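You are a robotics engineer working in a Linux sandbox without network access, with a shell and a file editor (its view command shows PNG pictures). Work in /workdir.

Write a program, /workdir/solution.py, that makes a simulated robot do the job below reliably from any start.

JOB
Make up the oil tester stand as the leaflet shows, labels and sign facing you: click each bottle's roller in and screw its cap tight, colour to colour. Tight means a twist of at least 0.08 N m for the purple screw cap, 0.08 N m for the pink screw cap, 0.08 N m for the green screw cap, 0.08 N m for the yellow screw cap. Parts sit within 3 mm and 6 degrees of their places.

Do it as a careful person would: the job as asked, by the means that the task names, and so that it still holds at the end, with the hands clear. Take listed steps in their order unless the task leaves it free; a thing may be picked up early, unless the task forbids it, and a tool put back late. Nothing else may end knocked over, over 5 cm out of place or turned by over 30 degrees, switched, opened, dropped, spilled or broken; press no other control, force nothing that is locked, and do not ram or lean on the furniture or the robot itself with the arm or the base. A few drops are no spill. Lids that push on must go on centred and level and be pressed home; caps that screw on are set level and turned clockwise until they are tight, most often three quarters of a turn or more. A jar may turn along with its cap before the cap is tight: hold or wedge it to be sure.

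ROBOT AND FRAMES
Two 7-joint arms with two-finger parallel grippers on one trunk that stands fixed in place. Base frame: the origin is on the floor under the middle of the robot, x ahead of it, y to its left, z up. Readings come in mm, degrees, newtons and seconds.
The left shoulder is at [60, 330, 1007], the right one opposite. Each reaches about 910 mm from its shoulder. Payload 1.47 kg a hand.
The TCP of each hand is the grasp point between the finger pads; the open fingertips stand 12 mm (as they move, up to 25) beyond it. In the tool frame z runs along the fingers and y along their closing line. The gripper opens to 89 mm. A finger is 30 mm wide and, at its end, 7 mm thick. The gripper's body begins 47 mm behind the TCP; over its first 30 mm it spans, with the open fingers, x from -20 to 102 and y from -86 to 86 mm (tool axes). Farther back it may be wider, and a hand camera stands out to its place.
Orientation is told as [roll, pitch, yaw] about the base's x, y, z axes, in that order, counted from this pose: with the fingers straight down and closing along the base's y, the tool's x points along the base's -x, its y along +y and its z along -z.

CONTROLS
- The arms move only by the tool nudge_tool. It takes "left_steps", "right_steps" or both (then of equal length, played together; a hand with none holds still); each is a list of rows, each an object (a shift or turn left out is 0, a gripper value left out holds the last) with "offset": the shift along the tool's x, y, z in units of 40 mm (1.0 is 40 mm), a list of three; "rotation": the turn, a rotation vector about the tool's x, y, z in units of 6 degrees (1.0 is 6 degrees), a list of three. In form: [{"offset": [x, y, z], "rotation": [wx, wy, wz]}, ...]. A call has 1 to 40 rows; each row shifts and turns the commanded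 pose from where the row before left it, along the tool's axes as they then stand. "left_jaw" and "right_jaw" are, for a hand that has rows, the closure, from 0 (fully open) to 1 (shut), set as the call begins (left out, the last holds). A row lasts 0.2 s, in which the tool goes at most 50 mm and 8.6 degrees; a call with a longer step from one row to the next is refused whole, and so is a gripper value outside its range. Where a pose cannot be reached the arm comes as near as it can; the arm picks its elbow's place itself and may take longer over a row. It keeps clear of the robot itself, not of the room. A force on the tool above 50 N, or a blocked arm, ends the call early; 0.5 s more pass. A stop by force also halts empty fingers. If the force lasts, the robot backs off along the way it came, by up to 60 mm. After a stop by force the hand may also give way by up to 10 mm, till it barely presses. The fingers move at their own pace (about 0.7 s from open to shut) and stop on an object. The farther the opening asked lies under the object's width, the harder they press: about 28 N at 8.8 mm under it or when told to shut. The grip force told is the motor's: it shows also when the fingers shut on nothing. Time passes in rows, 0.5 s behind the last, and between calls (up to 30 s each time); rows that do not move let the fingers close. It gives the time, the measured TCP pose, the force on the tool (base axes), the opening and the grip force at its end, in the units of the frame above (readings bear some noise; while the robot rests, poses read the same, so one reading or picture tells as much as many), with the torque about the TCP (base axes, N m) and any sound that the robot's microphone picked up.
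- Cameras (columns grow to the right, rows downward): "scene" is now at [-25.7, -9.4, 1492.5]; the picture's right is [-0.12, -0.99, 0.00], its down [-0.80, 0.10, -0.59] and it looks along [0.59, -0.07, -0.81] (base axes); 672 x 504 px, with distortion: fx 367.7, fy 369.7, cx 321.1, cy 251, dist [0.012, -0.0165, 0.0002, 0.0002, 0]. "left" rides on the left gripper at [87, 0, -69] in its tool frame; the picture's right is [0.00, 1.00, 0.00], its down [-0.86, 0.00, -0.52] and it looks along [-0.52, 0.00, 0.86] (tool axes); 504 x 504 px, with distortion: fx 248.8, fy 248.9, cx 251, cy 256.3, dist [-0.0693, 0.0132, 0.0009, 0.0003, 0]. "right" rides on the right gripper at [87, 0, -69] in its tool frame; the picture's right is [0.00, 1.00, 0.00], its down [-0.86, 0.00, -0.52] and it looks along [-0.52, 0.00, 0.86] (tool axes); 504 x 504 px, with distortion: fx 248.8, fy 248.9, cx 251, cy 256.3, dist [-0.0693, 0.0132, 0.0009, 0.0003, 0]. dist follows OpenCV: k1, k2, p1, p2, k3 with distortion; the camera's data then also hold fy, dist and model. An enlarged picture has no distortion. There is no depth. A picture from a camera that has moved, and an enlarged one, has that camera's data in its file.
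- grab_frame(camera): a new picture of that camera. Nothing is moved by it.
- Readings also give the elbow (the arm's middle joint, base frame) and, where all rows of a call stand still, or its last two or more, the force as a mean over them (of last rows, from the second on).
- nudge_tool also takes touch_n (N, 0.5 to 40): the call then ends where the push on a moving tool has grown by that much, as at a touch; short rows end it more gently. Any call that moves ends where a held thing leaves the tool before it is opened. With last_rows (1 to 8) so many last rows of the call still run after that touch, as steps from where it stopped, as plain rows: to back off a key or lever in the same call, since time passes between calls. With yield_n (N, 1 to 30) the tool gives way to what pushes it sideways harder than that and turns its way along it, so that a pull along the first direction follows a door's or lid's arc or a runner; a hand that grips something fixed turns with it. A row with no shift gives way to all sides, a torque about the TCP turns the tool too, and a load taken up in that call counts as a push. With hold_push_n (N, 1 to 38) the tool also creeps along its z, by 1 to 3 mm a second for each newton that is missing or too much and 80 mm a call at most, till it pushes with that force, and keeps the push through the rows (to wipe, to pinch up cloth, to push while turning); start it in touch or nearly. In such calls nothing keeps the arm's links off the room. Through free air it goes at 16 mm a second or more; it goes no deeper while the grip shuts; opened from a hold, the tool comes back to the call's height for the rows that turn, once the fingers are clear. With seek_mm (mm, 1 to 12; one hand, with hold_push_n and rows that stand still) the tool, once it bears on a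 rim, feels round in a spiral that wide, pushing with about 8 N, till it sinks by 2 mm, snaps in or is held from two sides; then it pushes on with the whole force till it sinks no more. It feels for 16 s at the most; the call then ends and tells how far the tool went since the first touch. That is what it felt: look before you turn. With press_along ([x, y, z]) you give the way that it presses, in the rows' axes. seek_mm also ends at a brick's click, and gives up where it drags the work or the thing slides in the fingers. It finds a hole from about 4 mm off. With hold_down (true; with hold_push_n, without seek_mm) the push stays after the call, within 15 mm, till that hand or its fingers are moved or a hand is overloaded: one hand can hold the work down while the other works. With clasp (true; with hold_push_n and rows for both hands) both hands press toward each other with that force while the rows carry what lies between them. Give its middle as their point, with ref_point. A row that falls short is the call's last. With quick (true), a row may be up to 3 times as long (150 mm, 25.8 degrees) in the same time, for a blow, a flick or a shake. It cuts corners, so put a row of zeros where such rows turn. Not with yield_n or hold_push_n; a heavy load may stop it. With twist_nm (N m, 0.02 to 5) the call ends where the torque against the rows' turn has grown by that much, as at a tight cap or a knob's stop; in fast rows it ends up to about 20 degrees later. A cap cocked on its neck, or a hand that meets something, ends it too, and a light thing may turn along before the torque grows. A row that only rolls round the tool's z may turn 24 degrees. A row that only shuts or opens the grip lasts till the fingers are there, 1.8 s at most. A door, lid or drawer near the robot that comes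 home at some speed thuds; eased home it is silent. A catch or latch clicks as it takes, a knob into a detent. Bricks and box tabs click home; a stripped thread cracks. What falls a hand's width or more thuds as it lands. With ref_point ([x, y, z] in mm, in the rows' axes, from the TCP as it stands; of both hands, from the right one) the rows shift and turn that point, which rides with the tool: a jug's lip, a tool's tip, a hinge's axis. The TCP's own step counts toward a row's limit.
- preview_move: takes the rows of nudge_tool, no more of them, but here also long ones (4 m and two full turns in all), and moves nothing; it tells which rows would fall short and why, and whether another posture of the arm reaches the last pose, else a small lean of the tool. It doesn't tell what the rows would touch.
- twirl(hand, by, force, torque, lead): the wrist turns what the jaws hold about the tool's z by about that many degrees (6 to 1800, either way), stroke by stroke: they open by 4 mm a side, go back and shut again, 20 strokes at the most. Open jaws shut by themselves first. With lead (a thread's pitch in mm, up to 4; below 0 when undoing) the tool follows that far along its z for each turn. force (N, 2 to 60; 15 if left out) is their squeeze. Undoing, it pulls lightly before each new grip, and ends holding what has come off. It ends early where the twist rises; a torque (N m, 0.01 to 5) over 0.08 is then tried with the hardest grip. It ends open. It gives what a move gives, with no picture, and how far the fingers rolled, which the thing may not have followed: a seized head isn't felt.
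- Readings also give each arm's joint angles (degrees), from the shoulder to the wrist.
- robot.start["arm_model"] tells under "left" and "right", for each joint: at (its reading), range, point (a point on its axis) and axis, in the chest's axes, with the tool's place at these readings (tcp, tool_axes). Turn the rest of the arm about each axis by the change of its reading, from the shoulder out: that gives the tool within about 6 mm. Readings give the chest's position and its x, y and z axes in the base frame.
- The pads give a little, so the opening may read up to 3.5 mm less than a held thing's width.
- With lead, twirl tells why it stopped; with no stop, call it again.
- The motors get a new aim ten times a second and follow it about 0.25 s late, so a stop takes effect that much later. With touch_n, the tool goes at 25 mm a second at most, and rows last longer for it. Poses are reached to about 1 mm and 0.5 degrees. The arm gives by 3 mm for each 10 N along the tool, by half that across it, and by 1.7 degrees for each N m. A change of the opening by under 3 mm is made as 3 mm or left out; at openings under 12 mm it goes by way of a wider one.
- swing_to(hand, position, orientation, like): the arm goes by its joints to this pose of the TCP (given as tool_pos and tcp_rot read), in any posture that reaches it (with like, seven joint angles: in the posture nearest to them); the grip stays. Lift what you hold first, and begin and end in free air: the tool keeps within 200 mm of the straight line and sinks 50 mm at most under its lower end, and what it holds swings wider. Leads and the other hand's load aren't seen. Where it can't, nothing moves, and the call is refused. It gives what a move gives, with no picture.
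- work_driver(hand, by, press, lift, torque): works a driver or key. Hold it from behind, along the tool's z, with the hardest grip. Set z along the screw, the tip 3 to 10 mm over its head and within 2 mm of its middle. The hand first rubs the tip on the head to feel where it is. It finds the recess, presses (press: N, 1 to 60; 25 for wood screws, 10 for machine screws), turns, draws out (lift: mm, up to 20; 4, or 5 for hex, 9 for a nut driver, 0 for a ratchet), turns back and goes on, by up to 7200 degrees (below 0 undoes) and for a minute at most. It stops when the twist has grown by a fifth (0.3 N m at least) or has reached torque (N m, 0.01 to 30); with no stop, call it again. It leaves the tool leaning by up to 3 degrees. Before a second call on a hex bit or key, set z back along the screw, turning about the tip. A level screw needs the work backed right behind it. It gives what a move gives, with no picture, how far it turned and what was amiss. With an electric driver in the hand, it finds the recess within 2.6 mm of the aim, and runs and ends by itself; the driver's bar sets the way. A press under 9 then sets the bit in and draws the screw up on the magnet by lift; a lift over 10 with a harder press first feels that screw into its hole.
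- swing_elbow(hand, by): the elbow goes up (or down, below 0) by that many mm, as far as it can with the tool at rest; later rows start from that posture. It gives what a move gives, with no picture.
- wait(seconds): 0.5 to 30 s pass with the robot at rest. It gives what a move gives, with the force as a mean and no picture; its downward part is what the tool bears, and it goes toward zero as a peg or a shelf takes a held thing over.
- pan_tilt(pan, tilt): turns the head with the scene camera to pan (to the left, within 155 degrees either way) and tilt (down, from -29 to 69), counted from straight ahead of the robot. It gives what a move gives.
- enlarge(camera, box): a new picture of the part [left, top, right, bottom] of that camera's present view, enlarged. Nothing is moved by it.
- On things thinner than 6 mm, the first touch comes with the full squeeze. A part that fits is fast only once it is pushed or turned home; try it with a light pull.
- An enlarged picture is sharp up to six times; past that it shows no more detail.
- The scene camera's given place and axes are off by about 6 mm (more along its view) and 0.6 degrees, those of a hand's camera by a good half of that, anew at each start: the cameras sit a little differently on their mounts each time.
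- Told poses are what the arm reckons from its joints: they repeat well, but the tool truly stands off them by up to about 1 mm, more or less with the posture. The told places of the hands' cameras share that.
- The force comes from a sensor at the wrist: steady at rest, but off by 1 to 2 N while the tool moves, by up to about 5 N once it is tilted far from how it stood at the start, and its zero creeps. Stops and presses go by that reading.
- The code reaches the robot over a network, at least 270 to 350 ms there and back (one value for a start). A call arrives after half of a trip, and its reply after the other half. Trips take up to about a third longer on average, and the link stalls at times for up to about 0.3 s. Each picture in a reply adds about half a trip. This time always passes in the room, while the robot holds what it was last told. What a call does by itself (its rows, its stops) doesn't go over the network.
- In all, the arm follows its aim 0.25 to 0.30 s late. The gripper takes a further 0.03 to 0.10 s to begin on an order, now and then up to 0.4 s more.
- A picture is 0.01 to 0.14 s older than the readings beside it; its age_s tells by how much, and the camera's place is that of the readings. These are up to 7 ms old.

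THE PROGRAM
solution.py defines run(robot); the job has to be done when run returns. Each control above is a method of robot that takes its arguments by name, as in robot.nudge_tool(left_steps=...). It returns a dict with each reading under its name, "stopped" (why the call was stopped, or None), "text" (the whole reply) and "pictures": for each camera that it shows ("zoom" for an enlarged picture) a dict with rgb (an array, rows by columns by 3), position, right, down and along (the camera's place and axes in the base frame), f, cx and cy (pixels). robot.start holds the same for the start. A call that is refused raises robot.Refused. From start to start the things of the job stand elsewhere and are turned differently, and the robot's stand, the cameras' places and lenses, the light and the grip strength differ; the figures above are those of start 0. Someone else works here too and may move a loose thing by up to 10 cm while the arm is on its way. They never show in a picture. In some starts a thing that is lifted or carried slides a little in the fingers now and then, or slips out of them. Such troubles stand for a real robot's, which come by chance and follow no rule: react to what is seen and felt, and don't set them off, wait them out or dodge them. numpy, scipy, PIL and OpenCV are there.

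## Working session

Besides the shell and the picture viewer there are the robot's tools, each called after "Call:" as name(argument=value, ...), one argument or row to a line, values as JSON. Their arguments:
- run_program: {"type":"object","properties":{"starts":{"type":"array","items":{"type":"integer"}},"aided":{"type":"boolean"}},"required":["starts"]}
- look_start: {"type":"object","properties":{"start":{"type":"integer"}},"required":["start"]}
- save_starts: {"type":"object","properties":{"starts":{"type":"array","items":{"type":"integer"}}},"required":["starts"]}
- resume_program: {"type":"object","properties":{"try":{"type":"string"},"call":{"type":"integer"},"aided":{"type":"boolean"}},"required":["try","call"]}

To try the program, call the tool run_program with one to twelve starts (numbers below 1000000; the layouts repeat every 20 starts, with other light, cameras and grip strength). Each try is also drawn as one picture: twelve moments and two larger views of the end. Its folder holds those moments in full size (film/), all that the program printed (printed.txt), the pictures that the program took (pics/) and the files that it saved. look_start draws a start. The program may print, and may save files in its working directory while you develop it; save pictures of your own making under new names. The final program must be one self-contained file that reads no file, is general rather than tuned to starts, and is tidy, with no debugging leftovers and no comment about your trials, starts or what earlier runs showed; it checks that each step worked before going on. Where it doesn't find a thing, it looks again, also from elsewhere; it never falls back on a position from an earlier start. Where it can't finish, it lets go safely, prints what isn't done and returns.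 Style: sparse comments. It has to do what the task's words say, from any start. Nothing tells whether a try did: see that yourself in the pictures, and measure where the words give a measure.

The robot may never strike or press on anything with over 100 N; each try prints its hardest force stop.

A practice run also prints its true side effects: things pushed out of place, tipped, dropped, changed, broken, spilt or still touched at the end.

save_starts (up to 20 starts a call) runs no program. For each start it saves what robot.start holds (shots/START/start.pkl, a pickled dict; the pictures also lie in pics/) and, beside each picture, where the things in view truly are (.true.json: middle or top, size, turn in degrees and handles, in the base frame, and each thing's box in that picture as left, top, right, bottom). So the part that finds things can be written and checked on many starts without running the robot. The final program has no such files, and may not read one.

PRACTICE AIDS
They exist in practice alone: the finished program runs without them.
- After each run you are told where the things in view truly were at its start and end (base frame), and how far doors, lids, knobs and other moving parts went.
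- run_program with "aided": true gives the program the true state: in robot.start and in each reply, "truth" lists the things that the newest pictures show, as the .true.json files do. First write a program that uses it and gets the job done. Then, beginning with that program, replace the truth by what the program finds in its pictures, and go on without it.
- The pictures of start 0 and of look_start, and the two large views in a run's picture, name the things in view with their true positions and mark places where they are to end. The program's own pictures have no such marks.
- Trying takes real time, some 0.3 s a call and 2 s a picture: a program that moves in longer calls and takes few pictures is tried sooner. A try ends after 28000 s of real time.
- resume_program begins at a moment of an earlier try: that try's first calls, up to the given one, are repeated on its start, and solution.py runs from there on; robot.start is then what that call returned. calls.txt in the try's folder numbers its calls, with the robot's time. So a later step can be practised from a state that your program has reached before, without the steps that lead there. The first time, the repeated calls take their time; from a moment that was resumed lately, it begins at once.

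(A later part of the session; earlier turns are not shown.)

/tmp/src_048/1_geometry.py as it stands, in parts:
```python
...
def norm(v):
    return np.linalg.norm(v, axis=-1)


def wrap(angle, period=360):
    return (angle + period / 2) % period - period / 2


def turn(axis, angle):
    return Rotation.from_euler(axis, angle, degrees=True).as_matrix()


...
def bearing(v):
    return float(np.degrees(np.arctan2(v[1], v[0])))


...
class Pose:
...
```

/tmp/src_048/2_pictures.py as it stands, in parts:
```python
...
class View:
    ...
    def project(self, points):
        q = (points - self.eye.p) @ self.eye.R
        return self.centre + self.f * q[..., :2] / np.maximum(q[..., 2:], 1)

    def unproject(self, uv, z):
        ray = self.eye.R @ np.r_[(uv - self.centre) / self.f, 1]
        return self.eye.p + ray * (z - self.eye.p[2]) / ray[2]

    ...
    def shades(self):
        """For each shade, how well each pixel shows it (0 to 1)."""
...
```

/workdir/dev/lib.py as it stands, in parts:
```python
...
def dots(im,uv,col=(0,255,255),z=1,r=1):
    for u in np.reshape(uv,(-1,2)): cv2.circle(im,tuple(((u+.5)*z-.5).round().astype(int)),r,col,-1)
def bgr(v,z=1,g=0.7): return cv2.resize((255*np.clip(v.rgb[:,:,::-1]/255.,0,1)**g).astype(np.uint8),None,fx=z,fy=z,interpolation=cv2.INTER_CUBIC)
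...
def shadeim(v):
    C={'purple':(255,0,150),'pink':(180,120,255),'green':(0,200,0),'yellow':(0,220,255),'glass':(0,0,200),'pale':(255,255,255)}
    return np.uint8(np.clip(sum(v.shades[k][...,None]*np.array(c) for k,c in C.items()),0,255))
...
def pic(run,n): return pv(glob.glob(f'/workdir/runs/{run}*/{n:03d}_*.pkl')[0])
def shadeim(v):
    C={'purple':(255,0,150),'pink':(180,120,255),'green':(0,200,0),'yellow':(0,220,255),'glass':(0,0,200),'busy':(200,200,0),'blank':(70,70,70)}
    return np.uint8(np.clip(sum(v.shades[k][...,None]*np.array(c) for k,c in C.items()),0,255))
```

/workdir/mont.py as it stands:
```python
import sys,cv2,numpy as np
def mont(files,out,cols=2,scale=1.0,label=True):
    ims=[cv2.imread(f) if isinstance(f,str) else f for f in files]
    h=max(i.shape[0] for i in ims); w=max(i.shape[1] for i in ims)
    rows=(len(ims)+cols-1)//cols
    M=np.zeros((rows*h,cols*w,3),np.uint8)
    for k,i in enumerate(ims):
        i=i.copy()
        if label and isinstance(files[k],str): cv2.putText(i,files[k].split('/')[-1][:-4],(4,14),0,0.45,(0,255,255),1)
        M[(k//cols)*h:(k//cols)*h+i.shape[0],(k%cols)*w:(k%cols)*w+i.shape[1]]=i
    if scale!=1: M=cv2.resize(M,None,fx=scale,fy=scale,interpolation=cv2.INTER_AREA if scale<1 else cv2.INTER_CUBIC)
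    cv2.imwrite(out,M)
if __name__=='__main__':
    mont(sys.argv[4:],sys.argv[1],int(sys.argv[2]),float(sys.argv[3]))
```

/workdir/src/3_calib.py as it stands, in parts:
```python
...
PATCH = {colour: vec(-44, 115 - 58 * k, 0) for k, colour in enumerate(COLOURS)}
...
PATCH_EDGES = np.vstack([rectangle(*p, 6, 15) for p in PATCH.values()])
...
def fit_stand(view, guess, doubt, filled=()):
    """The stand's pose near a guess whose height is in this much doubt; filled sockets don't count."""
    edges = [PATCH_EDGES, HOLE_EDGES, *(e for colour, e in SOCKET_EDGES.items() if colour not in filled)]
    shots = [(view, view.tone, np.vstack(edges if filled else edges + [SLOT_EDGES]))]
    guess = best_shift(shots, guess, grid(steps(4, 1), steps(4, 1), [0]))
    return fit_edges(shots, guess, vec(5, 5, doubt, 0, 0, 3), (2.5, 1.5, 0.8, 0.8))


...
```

```bash
cd /workdir; cat src/5_arm.py; cat dev/hooks.py dev/lib.py
```

```text
# ---------------------------------------------------------------- the arms

class Setback(Exception):
    """A step went wrong; a new attempt may mend it."""


FINGERS_DOWN = np.diag([-1.0, 1.0, -1.0])
CAMERA_AHEAD = turn("z", 180) @ FINGERS_DOWN
HOME_POSTURE = vec(0, 0, 0, 115, 0, 45, 0)
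FULL_WIDTH = 88.9
MAX_STRETCH = 634
CAMERA_DOWN = 31        # the tilt at which a hand's camera looks straight down


def lean(yaw, tilt, bank=0):
    """Tool axes with the camera on the side of the heading yaw and the fingers tilted toward it."""
    return turn("ZXY", (yaw, bank, -tilt)) @ CAMERA_AHEAD


def angles_of(R):
    yaw, bank, tilt = Rotation.from_matrix(R @ CAMERA_AHEAD.T).as_euler("ZXY", degrees=True)
    return vec(yaw, -tilt, bank)


def hand_boxes(width):
    """The hand as boxes: lower and upper corners in (tool x, |tool y|, tool z)."""
    h, tip = width / 2, fingertip(width)
    return np.array([[(-15, h, tip - 38), (15, h + 7, tip)],
                     [(-10, h, tip - 38), (10, h + 14, tip - 9)],
                     [(-12, h, tip - 50), (12, h + 24, tip - 36)],
                     [(-18, 0, tip - 90), (18, h + 38, tip - 50)],
                     [(-20, 0, -77), (102, 45, -47)],
                     [(-42, 0, -300), (102, 55, -77)]])


def hand_points(width):
    half = np.vstack([block(*box.T, 35) for box in hand_boxes(width)])
    return np.vstack([half, half * (1, -1, 1)])


def clearance(tool, width, obstacles, ground):
    """The least gap to the obstacles of a hand that comes straight down to this pose."""
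    if tool(hand_points(width))[:, 2].min() < ground + 1:
        return -1
    boxes = hand_boxes(width)
    near = obstacles[norm(obstacles - tool.p) < 320]
    points = tool.inverse()(np.vstack([near - height * UP for height in (0, 8, 16, 28, 44, 65, 90)]))
    points[:, 1] = abs(points[:, 1])
    return norm(np.maximum(np.maximum(boxes[:, :1] - points, points - boxes[:, 1:]), 0)).min(initial=100)


class Arm:
    """Moves are told for the point ref of the tool and with the angles of lean()."""

    def __init__(self, robot, hand):
        self.robot, self.hand, self.readings = robot, hand, robot.start
        self.side = 1 if hand == "left" else -1
        self.shoulder = vec(60, 330 * self.side, 1007)
        self.home = vec(560, 330 * self.side, 1000)
        self.ref = np.zeros(3)
        self.heard = ""
        self.lens = View(robot.start["pictures"][hand])
        self.mount = self.tool.inverse() @ self.lens.eye
        self.correction, self.balance = Pose(), 1.0
        self.sync()

    @property
    def tool(self):
        rpy = self.readings[f"{self.hand}_tcp_rot"]
        return Pose(self.readings[f"{self.hand}_tool_pos"], turn("xyz", rpy) @ FINGERS_DOWN)

    @property
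    def width(self):
        return self.readings[f"{self.hand}_gripper_width"]

    @property
    def force(self):
        return vec(*self.readings[f"{self.hand}_force"])

    @property
    def point(self):
        """Where the ref point is meant to be."""
        return self.tcp + lean(*self.angles) @ self.ref

    @property
    def reached(self):
        return self.tool(self.ref)

    @property
    def parked(self):
        return norm(self.tcp - self.home) < 5

    def sync(self):
        self.sent = self.tool
        self.tcp, self.angles = self.sent.p, angles_of(self.sent.R)

    def stretch(self, tool):
        """Distance from shoulder to wrist that a tool pose needs; the arm ends at about 645."""
        span = tool(-247 * UP) - self.shoulder
        along = span @ tool.R[:, 2]
        return np.hypot(along, np.sqrt(span @ span - along ** 2) - 76)

    def can_work_at(self, tool):
        return self.stretch(tool) < MAX_STRETCH and self.stretch(tool.shifted(50 * UP)) < MAX_STRETCH + 8

    def row(self, tcp, angles):
        # The robot rounds each row, so the remainder is carried into the next.
        offset = np.round(self.sent.inverse()(tcp), 1)
        rotation = np.round(spin_of(self.sent.R.T @ lean(*angles)), 1)
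        self.sent = self.sent @ Pose(offset, spin(rotation))
        return {"offset": (offset / 40).tolist(), "rotation": (rotation / 6).tolist()}

    def push(self, *way, width=None, step=35.0, swing=7.0, rest=0, **stops):
        """Follow (point, angles) pairs, where None keeps either; true if a touch or twist ended it."""
        point, angles = self.point, self.angles
        path = []
        for to_point, to_angles in way:
            to_point = point if to_point is None else to_point
            to_angles = angles if to_angles is None else np.r_[to_angles, 0][:3]
            n = int(np.ceil(max(norm(to_point - point) / step, norm(to_angles - angles) / swing, 1)))
            path += zip(np.linspace(point, to_point, n + 1)[1:], np.linspace(angles, to_angles, n + 1)[1:])
            point, angles = to_point, to_angles
        path = [(p - lean(*a) @ self.ref, a) for p, a in path + [(point, angles)] * rest]
        jaw = {} if width is None else {f"{self.hand}_jaw": float(np.clip(1 - width / FULL_WIDTH, 0, 1))}
        for first in range(0, len(path), 40):
            piece, origin = path[first:first + 40], self.tcp
            rows = [self.row(*pose) for pose in piece]
            try:
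                self.readings = self.robot.nudge_tool(**{f"{self.hand}_steps": rows}, **jaw, **stops)
            except self.robot.Refused as refusal:
                self.sync()
                raise Setback(f"a move was refused: {refusal}")
            self.heard += str(self.readings.get("heard") or "")
            self.tcp, self.angles = piece[-1]
            stop = self.readings["stopped"]
            if stop:
                travel, angles = self.tcp - origin, self.angles
                self.sync()
                if "row's line" in stop:
                    self.tcp, self.angles = origin + travel * ((self.tcp - origin) @ travel) / (travel @ travel), angles
                    self.sent = Pose(self.tcp, lean(*angles))
                elif "torque grew" not in stop:
                    raise Setback(stop)
                return True
        return False

    def move(self, *way, **options):
        """Like push, through free air, and sure to have arrived."""
        self.push(*way, rest=1, **options)
        goal = self.point, self.angles
        for again in (True, False):
            if norm(self.reached - goal[0]) < 4 and norm(wrap(angles_of(self.tool.R) - goal[1])) < 3:
                return
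            self.sync()
            if again:
                self.push(goal, rest=1)
        raise Setback(f"the {self.hand} arm can't reach")

    def settle(self, point):
        for _ in range(3):
            miss = point - self.reached
            if norm(miss[:2]) < 0.3 and abs(miss[2]) < 0.6:
                break
            self.push((self.point + miss, None), rest=1)

    def lower(self, depth, step, touch, axis=UP):
        """Go down by this much at most; true if a touch ended it."""
        return self.push((self.point - depth * axis, None), step=step, rest=1, touch_n=touch)

    def rise(self, height, **options):
        self.move((self.point + height * UP, None), **options)

    def set_width(self, width):
        self.push(width=width, rest=4)

    def unfold(self):
        """Go to the home pose in the posture that the work is planned for, by stages if need be."""
        orientation = Rotation.from_matrix(lean(0, 15) @ FINGERS_DOWN).as_euler("xyz", degrees=True)
        for share in (1, 0.5, 1, 0.3, 0.5, 1):
            like = share * HOME_POSTURE + (1 - share) * vec(*self.readings[f"{self.hand}_joint angles"])
            with suppress(self.robot.Refused):
                self.readings = self.robot.swing_to(hand=self.hand, position=self.home.tolist(),
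                                                    orientation=orientation.tolist(), like=like.tolist())
                if share == 1:
                    break
        self.sync()

    def park(self):
        """Go home; the elbow, which wanders as the arm works, is set right there."""
        self.ref = np.zeros(3)
        if not self.parked:
            self.push((raised(self.point, self.home[2] - 60), None), (self.home, (0, 15)), rest=1)
            self.unfold()

    def picture(self, box):
        reply = self.robot.enlarge(camera=self.hand, box=[int(b) for b in box])
        return View(reply["pictures"]["zoom"], self.correction, self.balance)

    def look(self, point, half):
        """An enlarged picture that shows so many mm to each side of a point."""
        self.lens.eye = self.tool @ self.mount @ self.correction
        size = self.lens.rgb.shape[0]
        half = np.clip(half * self.lens.scale(point), size / 12, size / 2)
        centre = np.clip(self.lens.project(point), half, size - half)
        return self.picture([*(centre - half), *(centre + half)])

    def under_camera(self, point, angles):
        """Where the ref point is, at this point's height, when the camera is straight over it."""
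        return point - (lean(*angles) @ (self.mount.p - self.ref)) * (1, 1, 0)

    def calibrate(self):
        """Find how the camera truly sits from the look of the fingers; true if that worked."""
        self.correction, pictures = Pose(), []
        for width in (FULL_WIDTH, 26.7):
            self.set_width(width)
            pictures += [(self.look(self.tool((5, k * (width / 2 + 6), 0)), 28), self.width, k) for k in (1, -1)]
        self.mount = self.tool.inverse() @ pictures[-1][0].eye
        self.correction, share = camera_correction(pictures, self.mount)
        return share > 0.7


# ======== dev hooks
import pickle, time, traceback
np.set_printoptions(precision=1, suppress=True, linewidth=200)
DEV = dict(n=0, tag='', job=None, truth=None, log=open('log.txt', 'w'), moves=open('moves.txt', 'w'))
def L(*a): print(*a, file=DEV['log'], flush=True)
class Spy:
    def __init__(s, r): s._r = r; s.start = r.start; s.Refused = r.Refused; s.calls = 0; s.t = 0
    def __getattr__(s, name):
        def f(**kw):
            s.calls += 1; r = getattr(s._r, name)(**kw); s.t = r.get('t', s.t)
            if name == 'enlarge':
                import sys
                fr = sys._getframe(1); names = []
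                while fr and len(names) < 5: names.append(fr.f_code.co_name); fr = fr.f_back
                tag = next(n for n in names if n not in ('picture', 'look', 'look_down', '<listcomp>'))
                d = dict(r['pictures']['zoom']); d['cam'] = kw['camera']; d['truth'] = r.get('truth'); DEV['truth'] = r.get('truth'); DEV['n'] += 1
                for a in DEV['job'].arms:
                    if a.hand == kw['camera']: d.update(corr=(a.correction.p, a.correction.R), mount=(a.mount.p, a.mount.R), balance=a.balance, state={k: v for k, v in a.readings.items() if k.startswith(a.hand)})
                j = DEV['job']; d['stand'] = j.stand and (j.stand.p, j.stand.R); d['held'] = j.held and (j.held.p, j.held.R)
                d['rgb'] = cv2.imencode('.png', d['rgb'])[1]
                pickle.dump(d, open('%03d_%s_%s.pkl' % (DEV['n'], DEV['tag'], tag), 'wb'))
            if name in ('nudge_tool', 'swing_to', 'swing_elbow'):
                import sys
                fr = sys._getframe(1); names = []
                while fr and len(names) < 7: names.append(fr.f_code.co_name); fr = fr.f_back
                for a in DEV['job'].arms:
                    h = a.hand
                    if h + '_steps' in kw or kw.get('hand') == h:
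                        T = Pose(r[h + '_tool_pos'], turn('xyz', r[h + '_tcp_rot']) @ FINGERS_DOWN); I = lambda x: vec(*x).round().astype(int)
                        print('c%d' % s.calls, h[0], DEV['tag'], '<'.join(n for n in names if n not in ('w', 'push', 'attempt', 'run')), T.p, I(angles_of(T.R)), 'S%.0f' % a.stretch(T), 'J', I(r[h + '_joint angles']), 'E', I(r[h + '_elbow']), 'w', r[h + '_gripper_width'], file=DEV['moves'], flush=True)
            if name == 'nudge_tool' and (r['stopped'] or r.get('heard')):
                h = 'left' if 'left_steps' in kw else 'right'
                L('   c%d t%.0f' % (s.calls, s.t), h[0], r[h + '_tool_pos'], r[h + '_tcp_rot'], 'F', r[h + '_force'], 'w', r[h + '_gripper_width'], (r['stopped'] or '')[:70], r.get('heard') or '')
            return r
        return f
def fmt(x):
    if isinstance(x, Pose): return f'P{x.p} yaw{x.yaw:.1f} axis{x.R[:, 2] * 57.3}'
    if isinstance(x, Plan): return f'plan {x.arm.hand} h{x.height} pick{vec(*x.pick)} place{vec(*x.place)} spot{x.spot} open{x.opening}'
    if isinstance(x, tuple): return ' '.join(fmt(y) for y in x)
    if isinstance(x, float): return f'{x:.2f}'
    return '' if isinstance(x, (View, list, dict)) else str(x)
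def spy(owner, name, extra=None):
    g = globals(); f = g[name] if owner is None else getattr(owner, name)
    def w(*a, **k):
        try: r = f(*a, **k)
        except Setback as e:
            L(f'  {name} SETBACK {e}')
            if name in ('fit', 'put_up_sign') and owner and str(e) != 'DROP' and 'no room' not in str(e): DEV.setdefault('sb', []).append(f'[{DEV["tag"]} p{DEV["n"]}: {str(e).split("): ")[-1][:22]}]')
            raise
        L(f'  {name} c{DEV["job"].robot.calls} p{DEV["n"]}', fmt(r), extra(*a) if extra else ''); return r
    if owner is None: g[name] = w
    else: setattr(owner, name, w)
for n in ('pinpoint', 'fit_sign', 'label_mark'): spy(None, n)
spy(None, 'follow_slide', lambda v, p, e, *r: 'exp ' + fmt(e))
spy(Job, 'resume'); spy(Job, 'inspect')
for n in ('locate', 'choose', 'fit', 'put_up_sign', 'sight_place', 'screw', 'click', 'rearrange', 'find_label', 'find_opening'): spy(Job, n)
spy(Job, 'seat', lambda j, a, p, g, *r: f'rest {(a.tool @ j.held).p - g.p}')
spy(Job, 'survey', lambda j, *a: {str(p)[:2] + p.kind.name[0].upper(): q.p.round().astype(int).tolist() + ([] if is_upright(q) else ['L']) for p, q in j.loose.items()})
spy(Arm, 'calibrate', lambda a: fmt(a.correction))
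_attempt = Job.attempt
def attempt(self, part):
    DEV['tag'] = str(part).replace(' ', '-'); L('==', part, 't', self.robot.t, 'stand', fmt(self.stand)); return _attempt(self, part)
Job.attempt = attempt
def run(robot):
    for h in ('left', 'right'):
        if h not in robot.start.setdefault('pictures', {}): robot.start['pictures'][h] = robot.grab_frame(camera=h)['pictures'][h]
    t = time.time(); robot = Spy(robot); job = DEV['job'] = Job(robot)
    try: (globals().get('dev_main') or Job.run)(job)
    except Exception: print(traceback.format_exc()[-700:])
    print(*DEV.get('sb', [])[:7], '...%d' % len(DEV['sb']) if len(DEV.get('sb', [])) > 7 else '', f'end t{robot.t:.0f} calls {robot.calls} pics {DEV["n"]} real {time.time() - t:.0f}')
import glob,pickle,sys,time,os
import numpy as np
np.set_printoptions(precision=2,suppress=True,linewidth=200)
for _f in sorted(glob.glob('/workdir/src/*.py')): exec(compile(open(_f).read(),_f,'exec'),globals())
def load(f): return pickle.load(open(f,'rb'))
def files(run,pat,h=None): return [f for f in sorted(glob.glob(f'{run}/*_{pat}.pkl')) if h is None or load(f)['cam']==h]
def tool_of(d):
    h=d['cam'];s=d['state'];return Pose(s[h+'_tool_pos'],Rotation.from_euler('xyz',s[h+'_tcp_rot'],degrees=True).as_matrix()@np.diag([-1.,1,-1]))
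RUNS=sorted(glob.glob('/workdir/runs/028_*'))
def dots(im,uv,col=(0,255,255),z=1,r=1):
    for u in np.reshape(uv,(-1,2)): cv2.circle(im,tuple(((u+.5)*z-.5).round().astype(int)),r,col,-1)
def bgr(v,z=1,g=0.7): return cv2.resize((255*np.clip(v.rgb[:,:,::-1]/255.,0,1)**g).astype(np.uint8),None,fx=z,fy=z,interpolation=cv2.INTER_CUBIC)
sys.path.insert(0,'/workdir')
from mont import mont
def tr(d,name):
    for t in d['truth'] or []:
        if name in t['name']: return t
def cal(run,h):
    c=load('/workdir/dev/cal2.pkl')[run,h];return Pose(c[0],c[1]),Pose(c[2],c[3])
def view(f,**k):
    d=load(f);v=View(d,cal(os.path.dirname(f),d['cam'])[0],**k);v.d=d;return v
_B={}
def bview(f):
    d=load(f);k=(os.path.dirname(f),d['cam'])
    if k not in _B: _B[k]=white_balance(view(files(k[0],'stand',k[1])[0]),Pose((737,10,779)))
    return view(f,balance=_B[k])
def shadeim(v):
    C={'purple':(255,0,150),'pink':(180,120,255),'green':(0,200,0),'yellow':(0,220,255),'glass':(0,0,200),'pale':(255,255,255)}
    return np.uint8(np.clip(sum(v.shades[k][...,None]*np.array(c) for k,c in C.items()),0,255))
BOT={'purple':'calm','pink':'love','green':'luck','yellow':'joy'}
def tname(p): return BOT[p.colour] if p.kind is BOTTLE else p.colour+' screw' if p.kind is CAP else p.colour+' roller' if p.kind is ROLLER else p.kind.name
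HC={'bottle':38,'cap':16.7,'roller':11.4,'holder':39.4,'sign':62.5}
KIND={k.name:k for k in(BOTTLE,ROLLER,CAP,HOLDER,SIGN)}
def centred(v,kind):
    T=[t for t in v.d['truth'] if kind in t['name']]
    return min(T,key=lambda t:norm(v.project(vec(*t['centre']))-252)) if T else None
def tpose(t,kind):
    z=t['foot_top_z'][0];return Pose((t['centre'][0],t['centre'][1],z),turn('z',t['yaw']+90 if kind in('bottle','sign') else 0))
def pv(f):
    d=load(f);d['rgb']=cv2.imdecode(d['rgb'],cv2.IMREAD_UNCHANGED)
    v=View(d,Pose(*d['corr']) if 'corr' in d else Pose(),d.get('balance',1.0));v.d=d;v.stand=d['stand'] and Pose(*d['stand']);return v
def pic(run,n): return pv(glob.glob(f'/workdir/runs/{run}*/{n:03d}_*.pkl')[0])
def shadeim(v):
    C={'purple':(255,0,150),'pink':(180,120,255),'green':(0,200,0),'yellow':(0,220,255),'glass':(0,0,200),'busy':(200,200,0),'blank':(70,70,70)}
    return np.uint8(np.clip(sum(v.shades[k][...,None]*np.array(c) for k,c in C.items()),0,255))
```

```bash
cd /workdir/dev; cat > y1.py <<'E'
from lib import *
ims=[]
for n in (1,6,7,8,9,10,11):
    v=pic('051_start105',n); print(n,v.d['cam'],v.eye.p,v.d.get('balance'),v.stand and (v.stand.p,v.stand.yaw))
    im=bgr(v)
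    if v.stand: dots(im,v.project(v.stand(PATCH_EDGES[:,0])))
    ims.append(cv2.resize(im,(480,480 if n>1 else 360)))
ims[0]=cv2.copyMakeBorder(ims[0],0,120,0,0,0)
ims.append(ims[0]*0)
cv2.imwrite('/tmp/a.png',np.vstack([np.hstack(ims[:4]),np.hstack(ims[4:])]))
E
python y1.py
```

```text
1 scene [ -16.6   -0.1 1504.9] None None
6 left [ 636.11   49.28 1031.71] 1.0 (array([734.96,   0.53, 778.67]), 0.33685192298168803)
7 left [ 677.21  114.68 1179.7 ] [1.45 1.52 1.49] (array([819.95, -33.92, 911.39]), -1.9121306767013035)
8 left [ 677.91  274.88 1179.6 ] [1.45 1.52 1.49] (array([819.95, -33.92, 911.39]), -1.9121306767013035)
9 left [ 721.81   15.38 1164.2 ] [1.45 1.52 1.49] (array([819.95, -33.92, 911.39]), -1.9121306767013035)
10 left [ 742.61  -35.02 1208.9 ] [1.45 1.52 1.49] (array([819.95, -33.92, 911.39]), -1.9121306767013035)
11 left [ 672.41  -35.12 1209.  ] [1.45 1.52 1.49] (array([819.95, -33.92, 911.39]), -1.9121306767013035)
```

View /tmp/a.png

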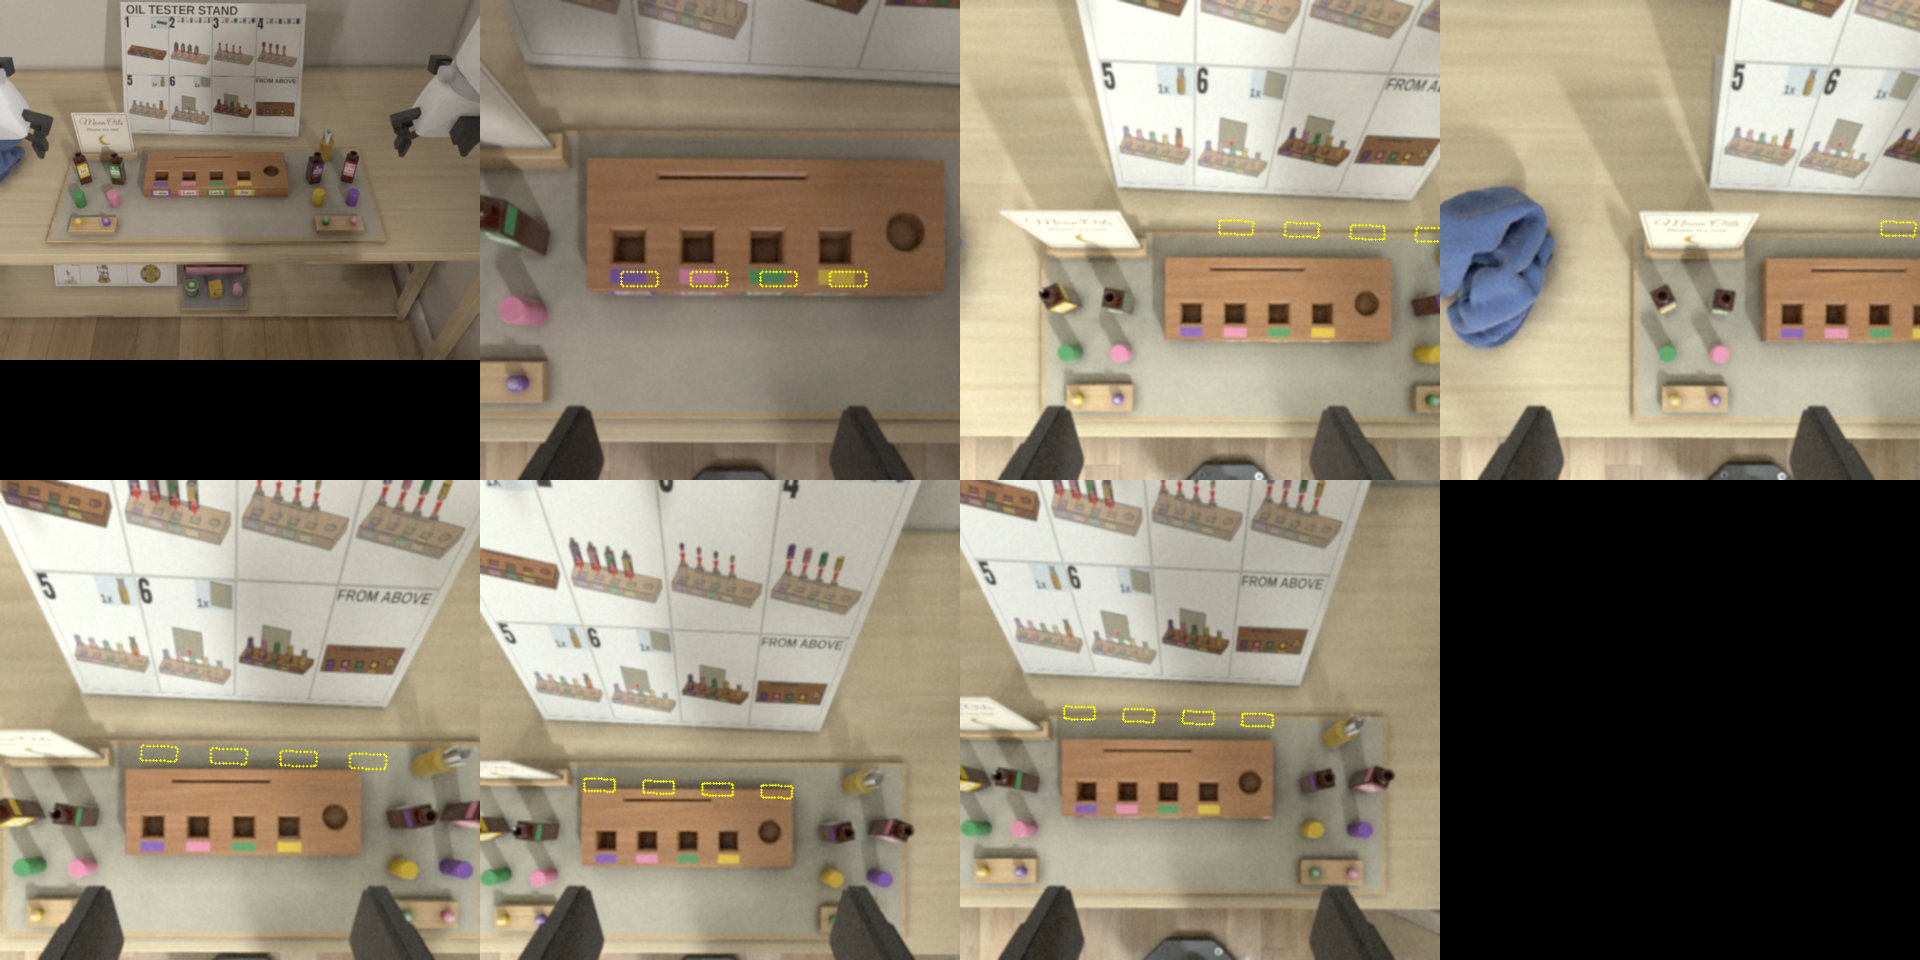

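```bash
cd /workdir/dev; cat > y2.py <<'E'
from lib import *
v=pic('051_start105',6)
def blobs(colour):
    _, _, stats, centres = cv2.connectedComponentsWithStats(np.uint8(v.shades[colour] > 0.5))
    print(colour,[(c.round(),s[4]) for c,s in zip(centres[1:],stats[1:]) if s[4]>20])
    return [v.unproject(c, v.eye.p[2] - 1) - v.eye.p for c in centres[1:][stats[1:, 4] > 20]]
for purple, green in product(blobs("purple"), blobs("green")):
    depth = norm(PATCH["purple"] - PATCH["green"]) / max(norm(purple - green), 1e-6)
    yaw = wrap(bearing(purple - green) - 90)
    if 100 < depth < 1000 and abs(yaw) < 50:
        R = turn("z", yaw)
        g=Pose(v.eye.p + depth * purple - R @ PATCH["purple"], R)
        pose, share = fit_stand(v, g, 5)
        print(g.p,g.yaw,pose.p,pose.yaw,share)
print(v.rgb.shape)
cv2.imwrite('/tmp/a.png',np.hstack([bgr(v,1.6),cv2.resize(shadeim(v),None,fx=1.6,fy=1.6)]))
E
python y2.py; cat x8.py
```

```text
purple [(array([178.,   1.]), np.int32(21)), (array([440.,   1.]), np.int32(29)), (array([154., 289.]), np.int32(570)), (array([ 39., 403.]), np.int32(296))]
green [(array([486.,   2.]), np.int32(51)), (array([ 32., 231.]), np.int32(369)), (array([  3., 245.]), np.int32(36)), (array([ 18., 247.]), np.int32(72)), (array([ 35., 258.]), np.int32(85)), (array([301., 290.]), np.int32(548))]
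[815.95 -37.92 911.39] 0.2913949124383066 [819.95 -33.92 911.39] -1.9121306767013035 1.0
[1584.35 -538.96  230.83] -0.8212217213469444 [1576.97 -539.55  229.43] -2.3376865292957865 0.6037735849056604
[736.67  10.01 779.38] -0.07981018075057023 [736.55  10.   777.8 ] 0.019554040948016594 0.8764044943820225
[705.13  47.08 902.02] 23.506109653945913 [709.55  48.66 901.34] 23.602373571318132 0.20192307692307693
(504, 504, 3)
from lib import *
E=[]
for run in sorted(glob.glob('/workdir/runs/04[479]_*')):
    for f in sorted(glob.glob(run+'/*_stand.pkl'))[:3]:
        v=pv(f);s=find_stand(v)
        E.append((v.d['cam']=='scene',*(s.p-(737,10,779)),s.yaw) if s else (v.d['cam']=='scene',99,99,99,99))
E=np.array(E)
for k in (0,1): print(k,(E[:,0]==k).sum(),abs(E[E[:,0]==k,1:]).max(0))
```

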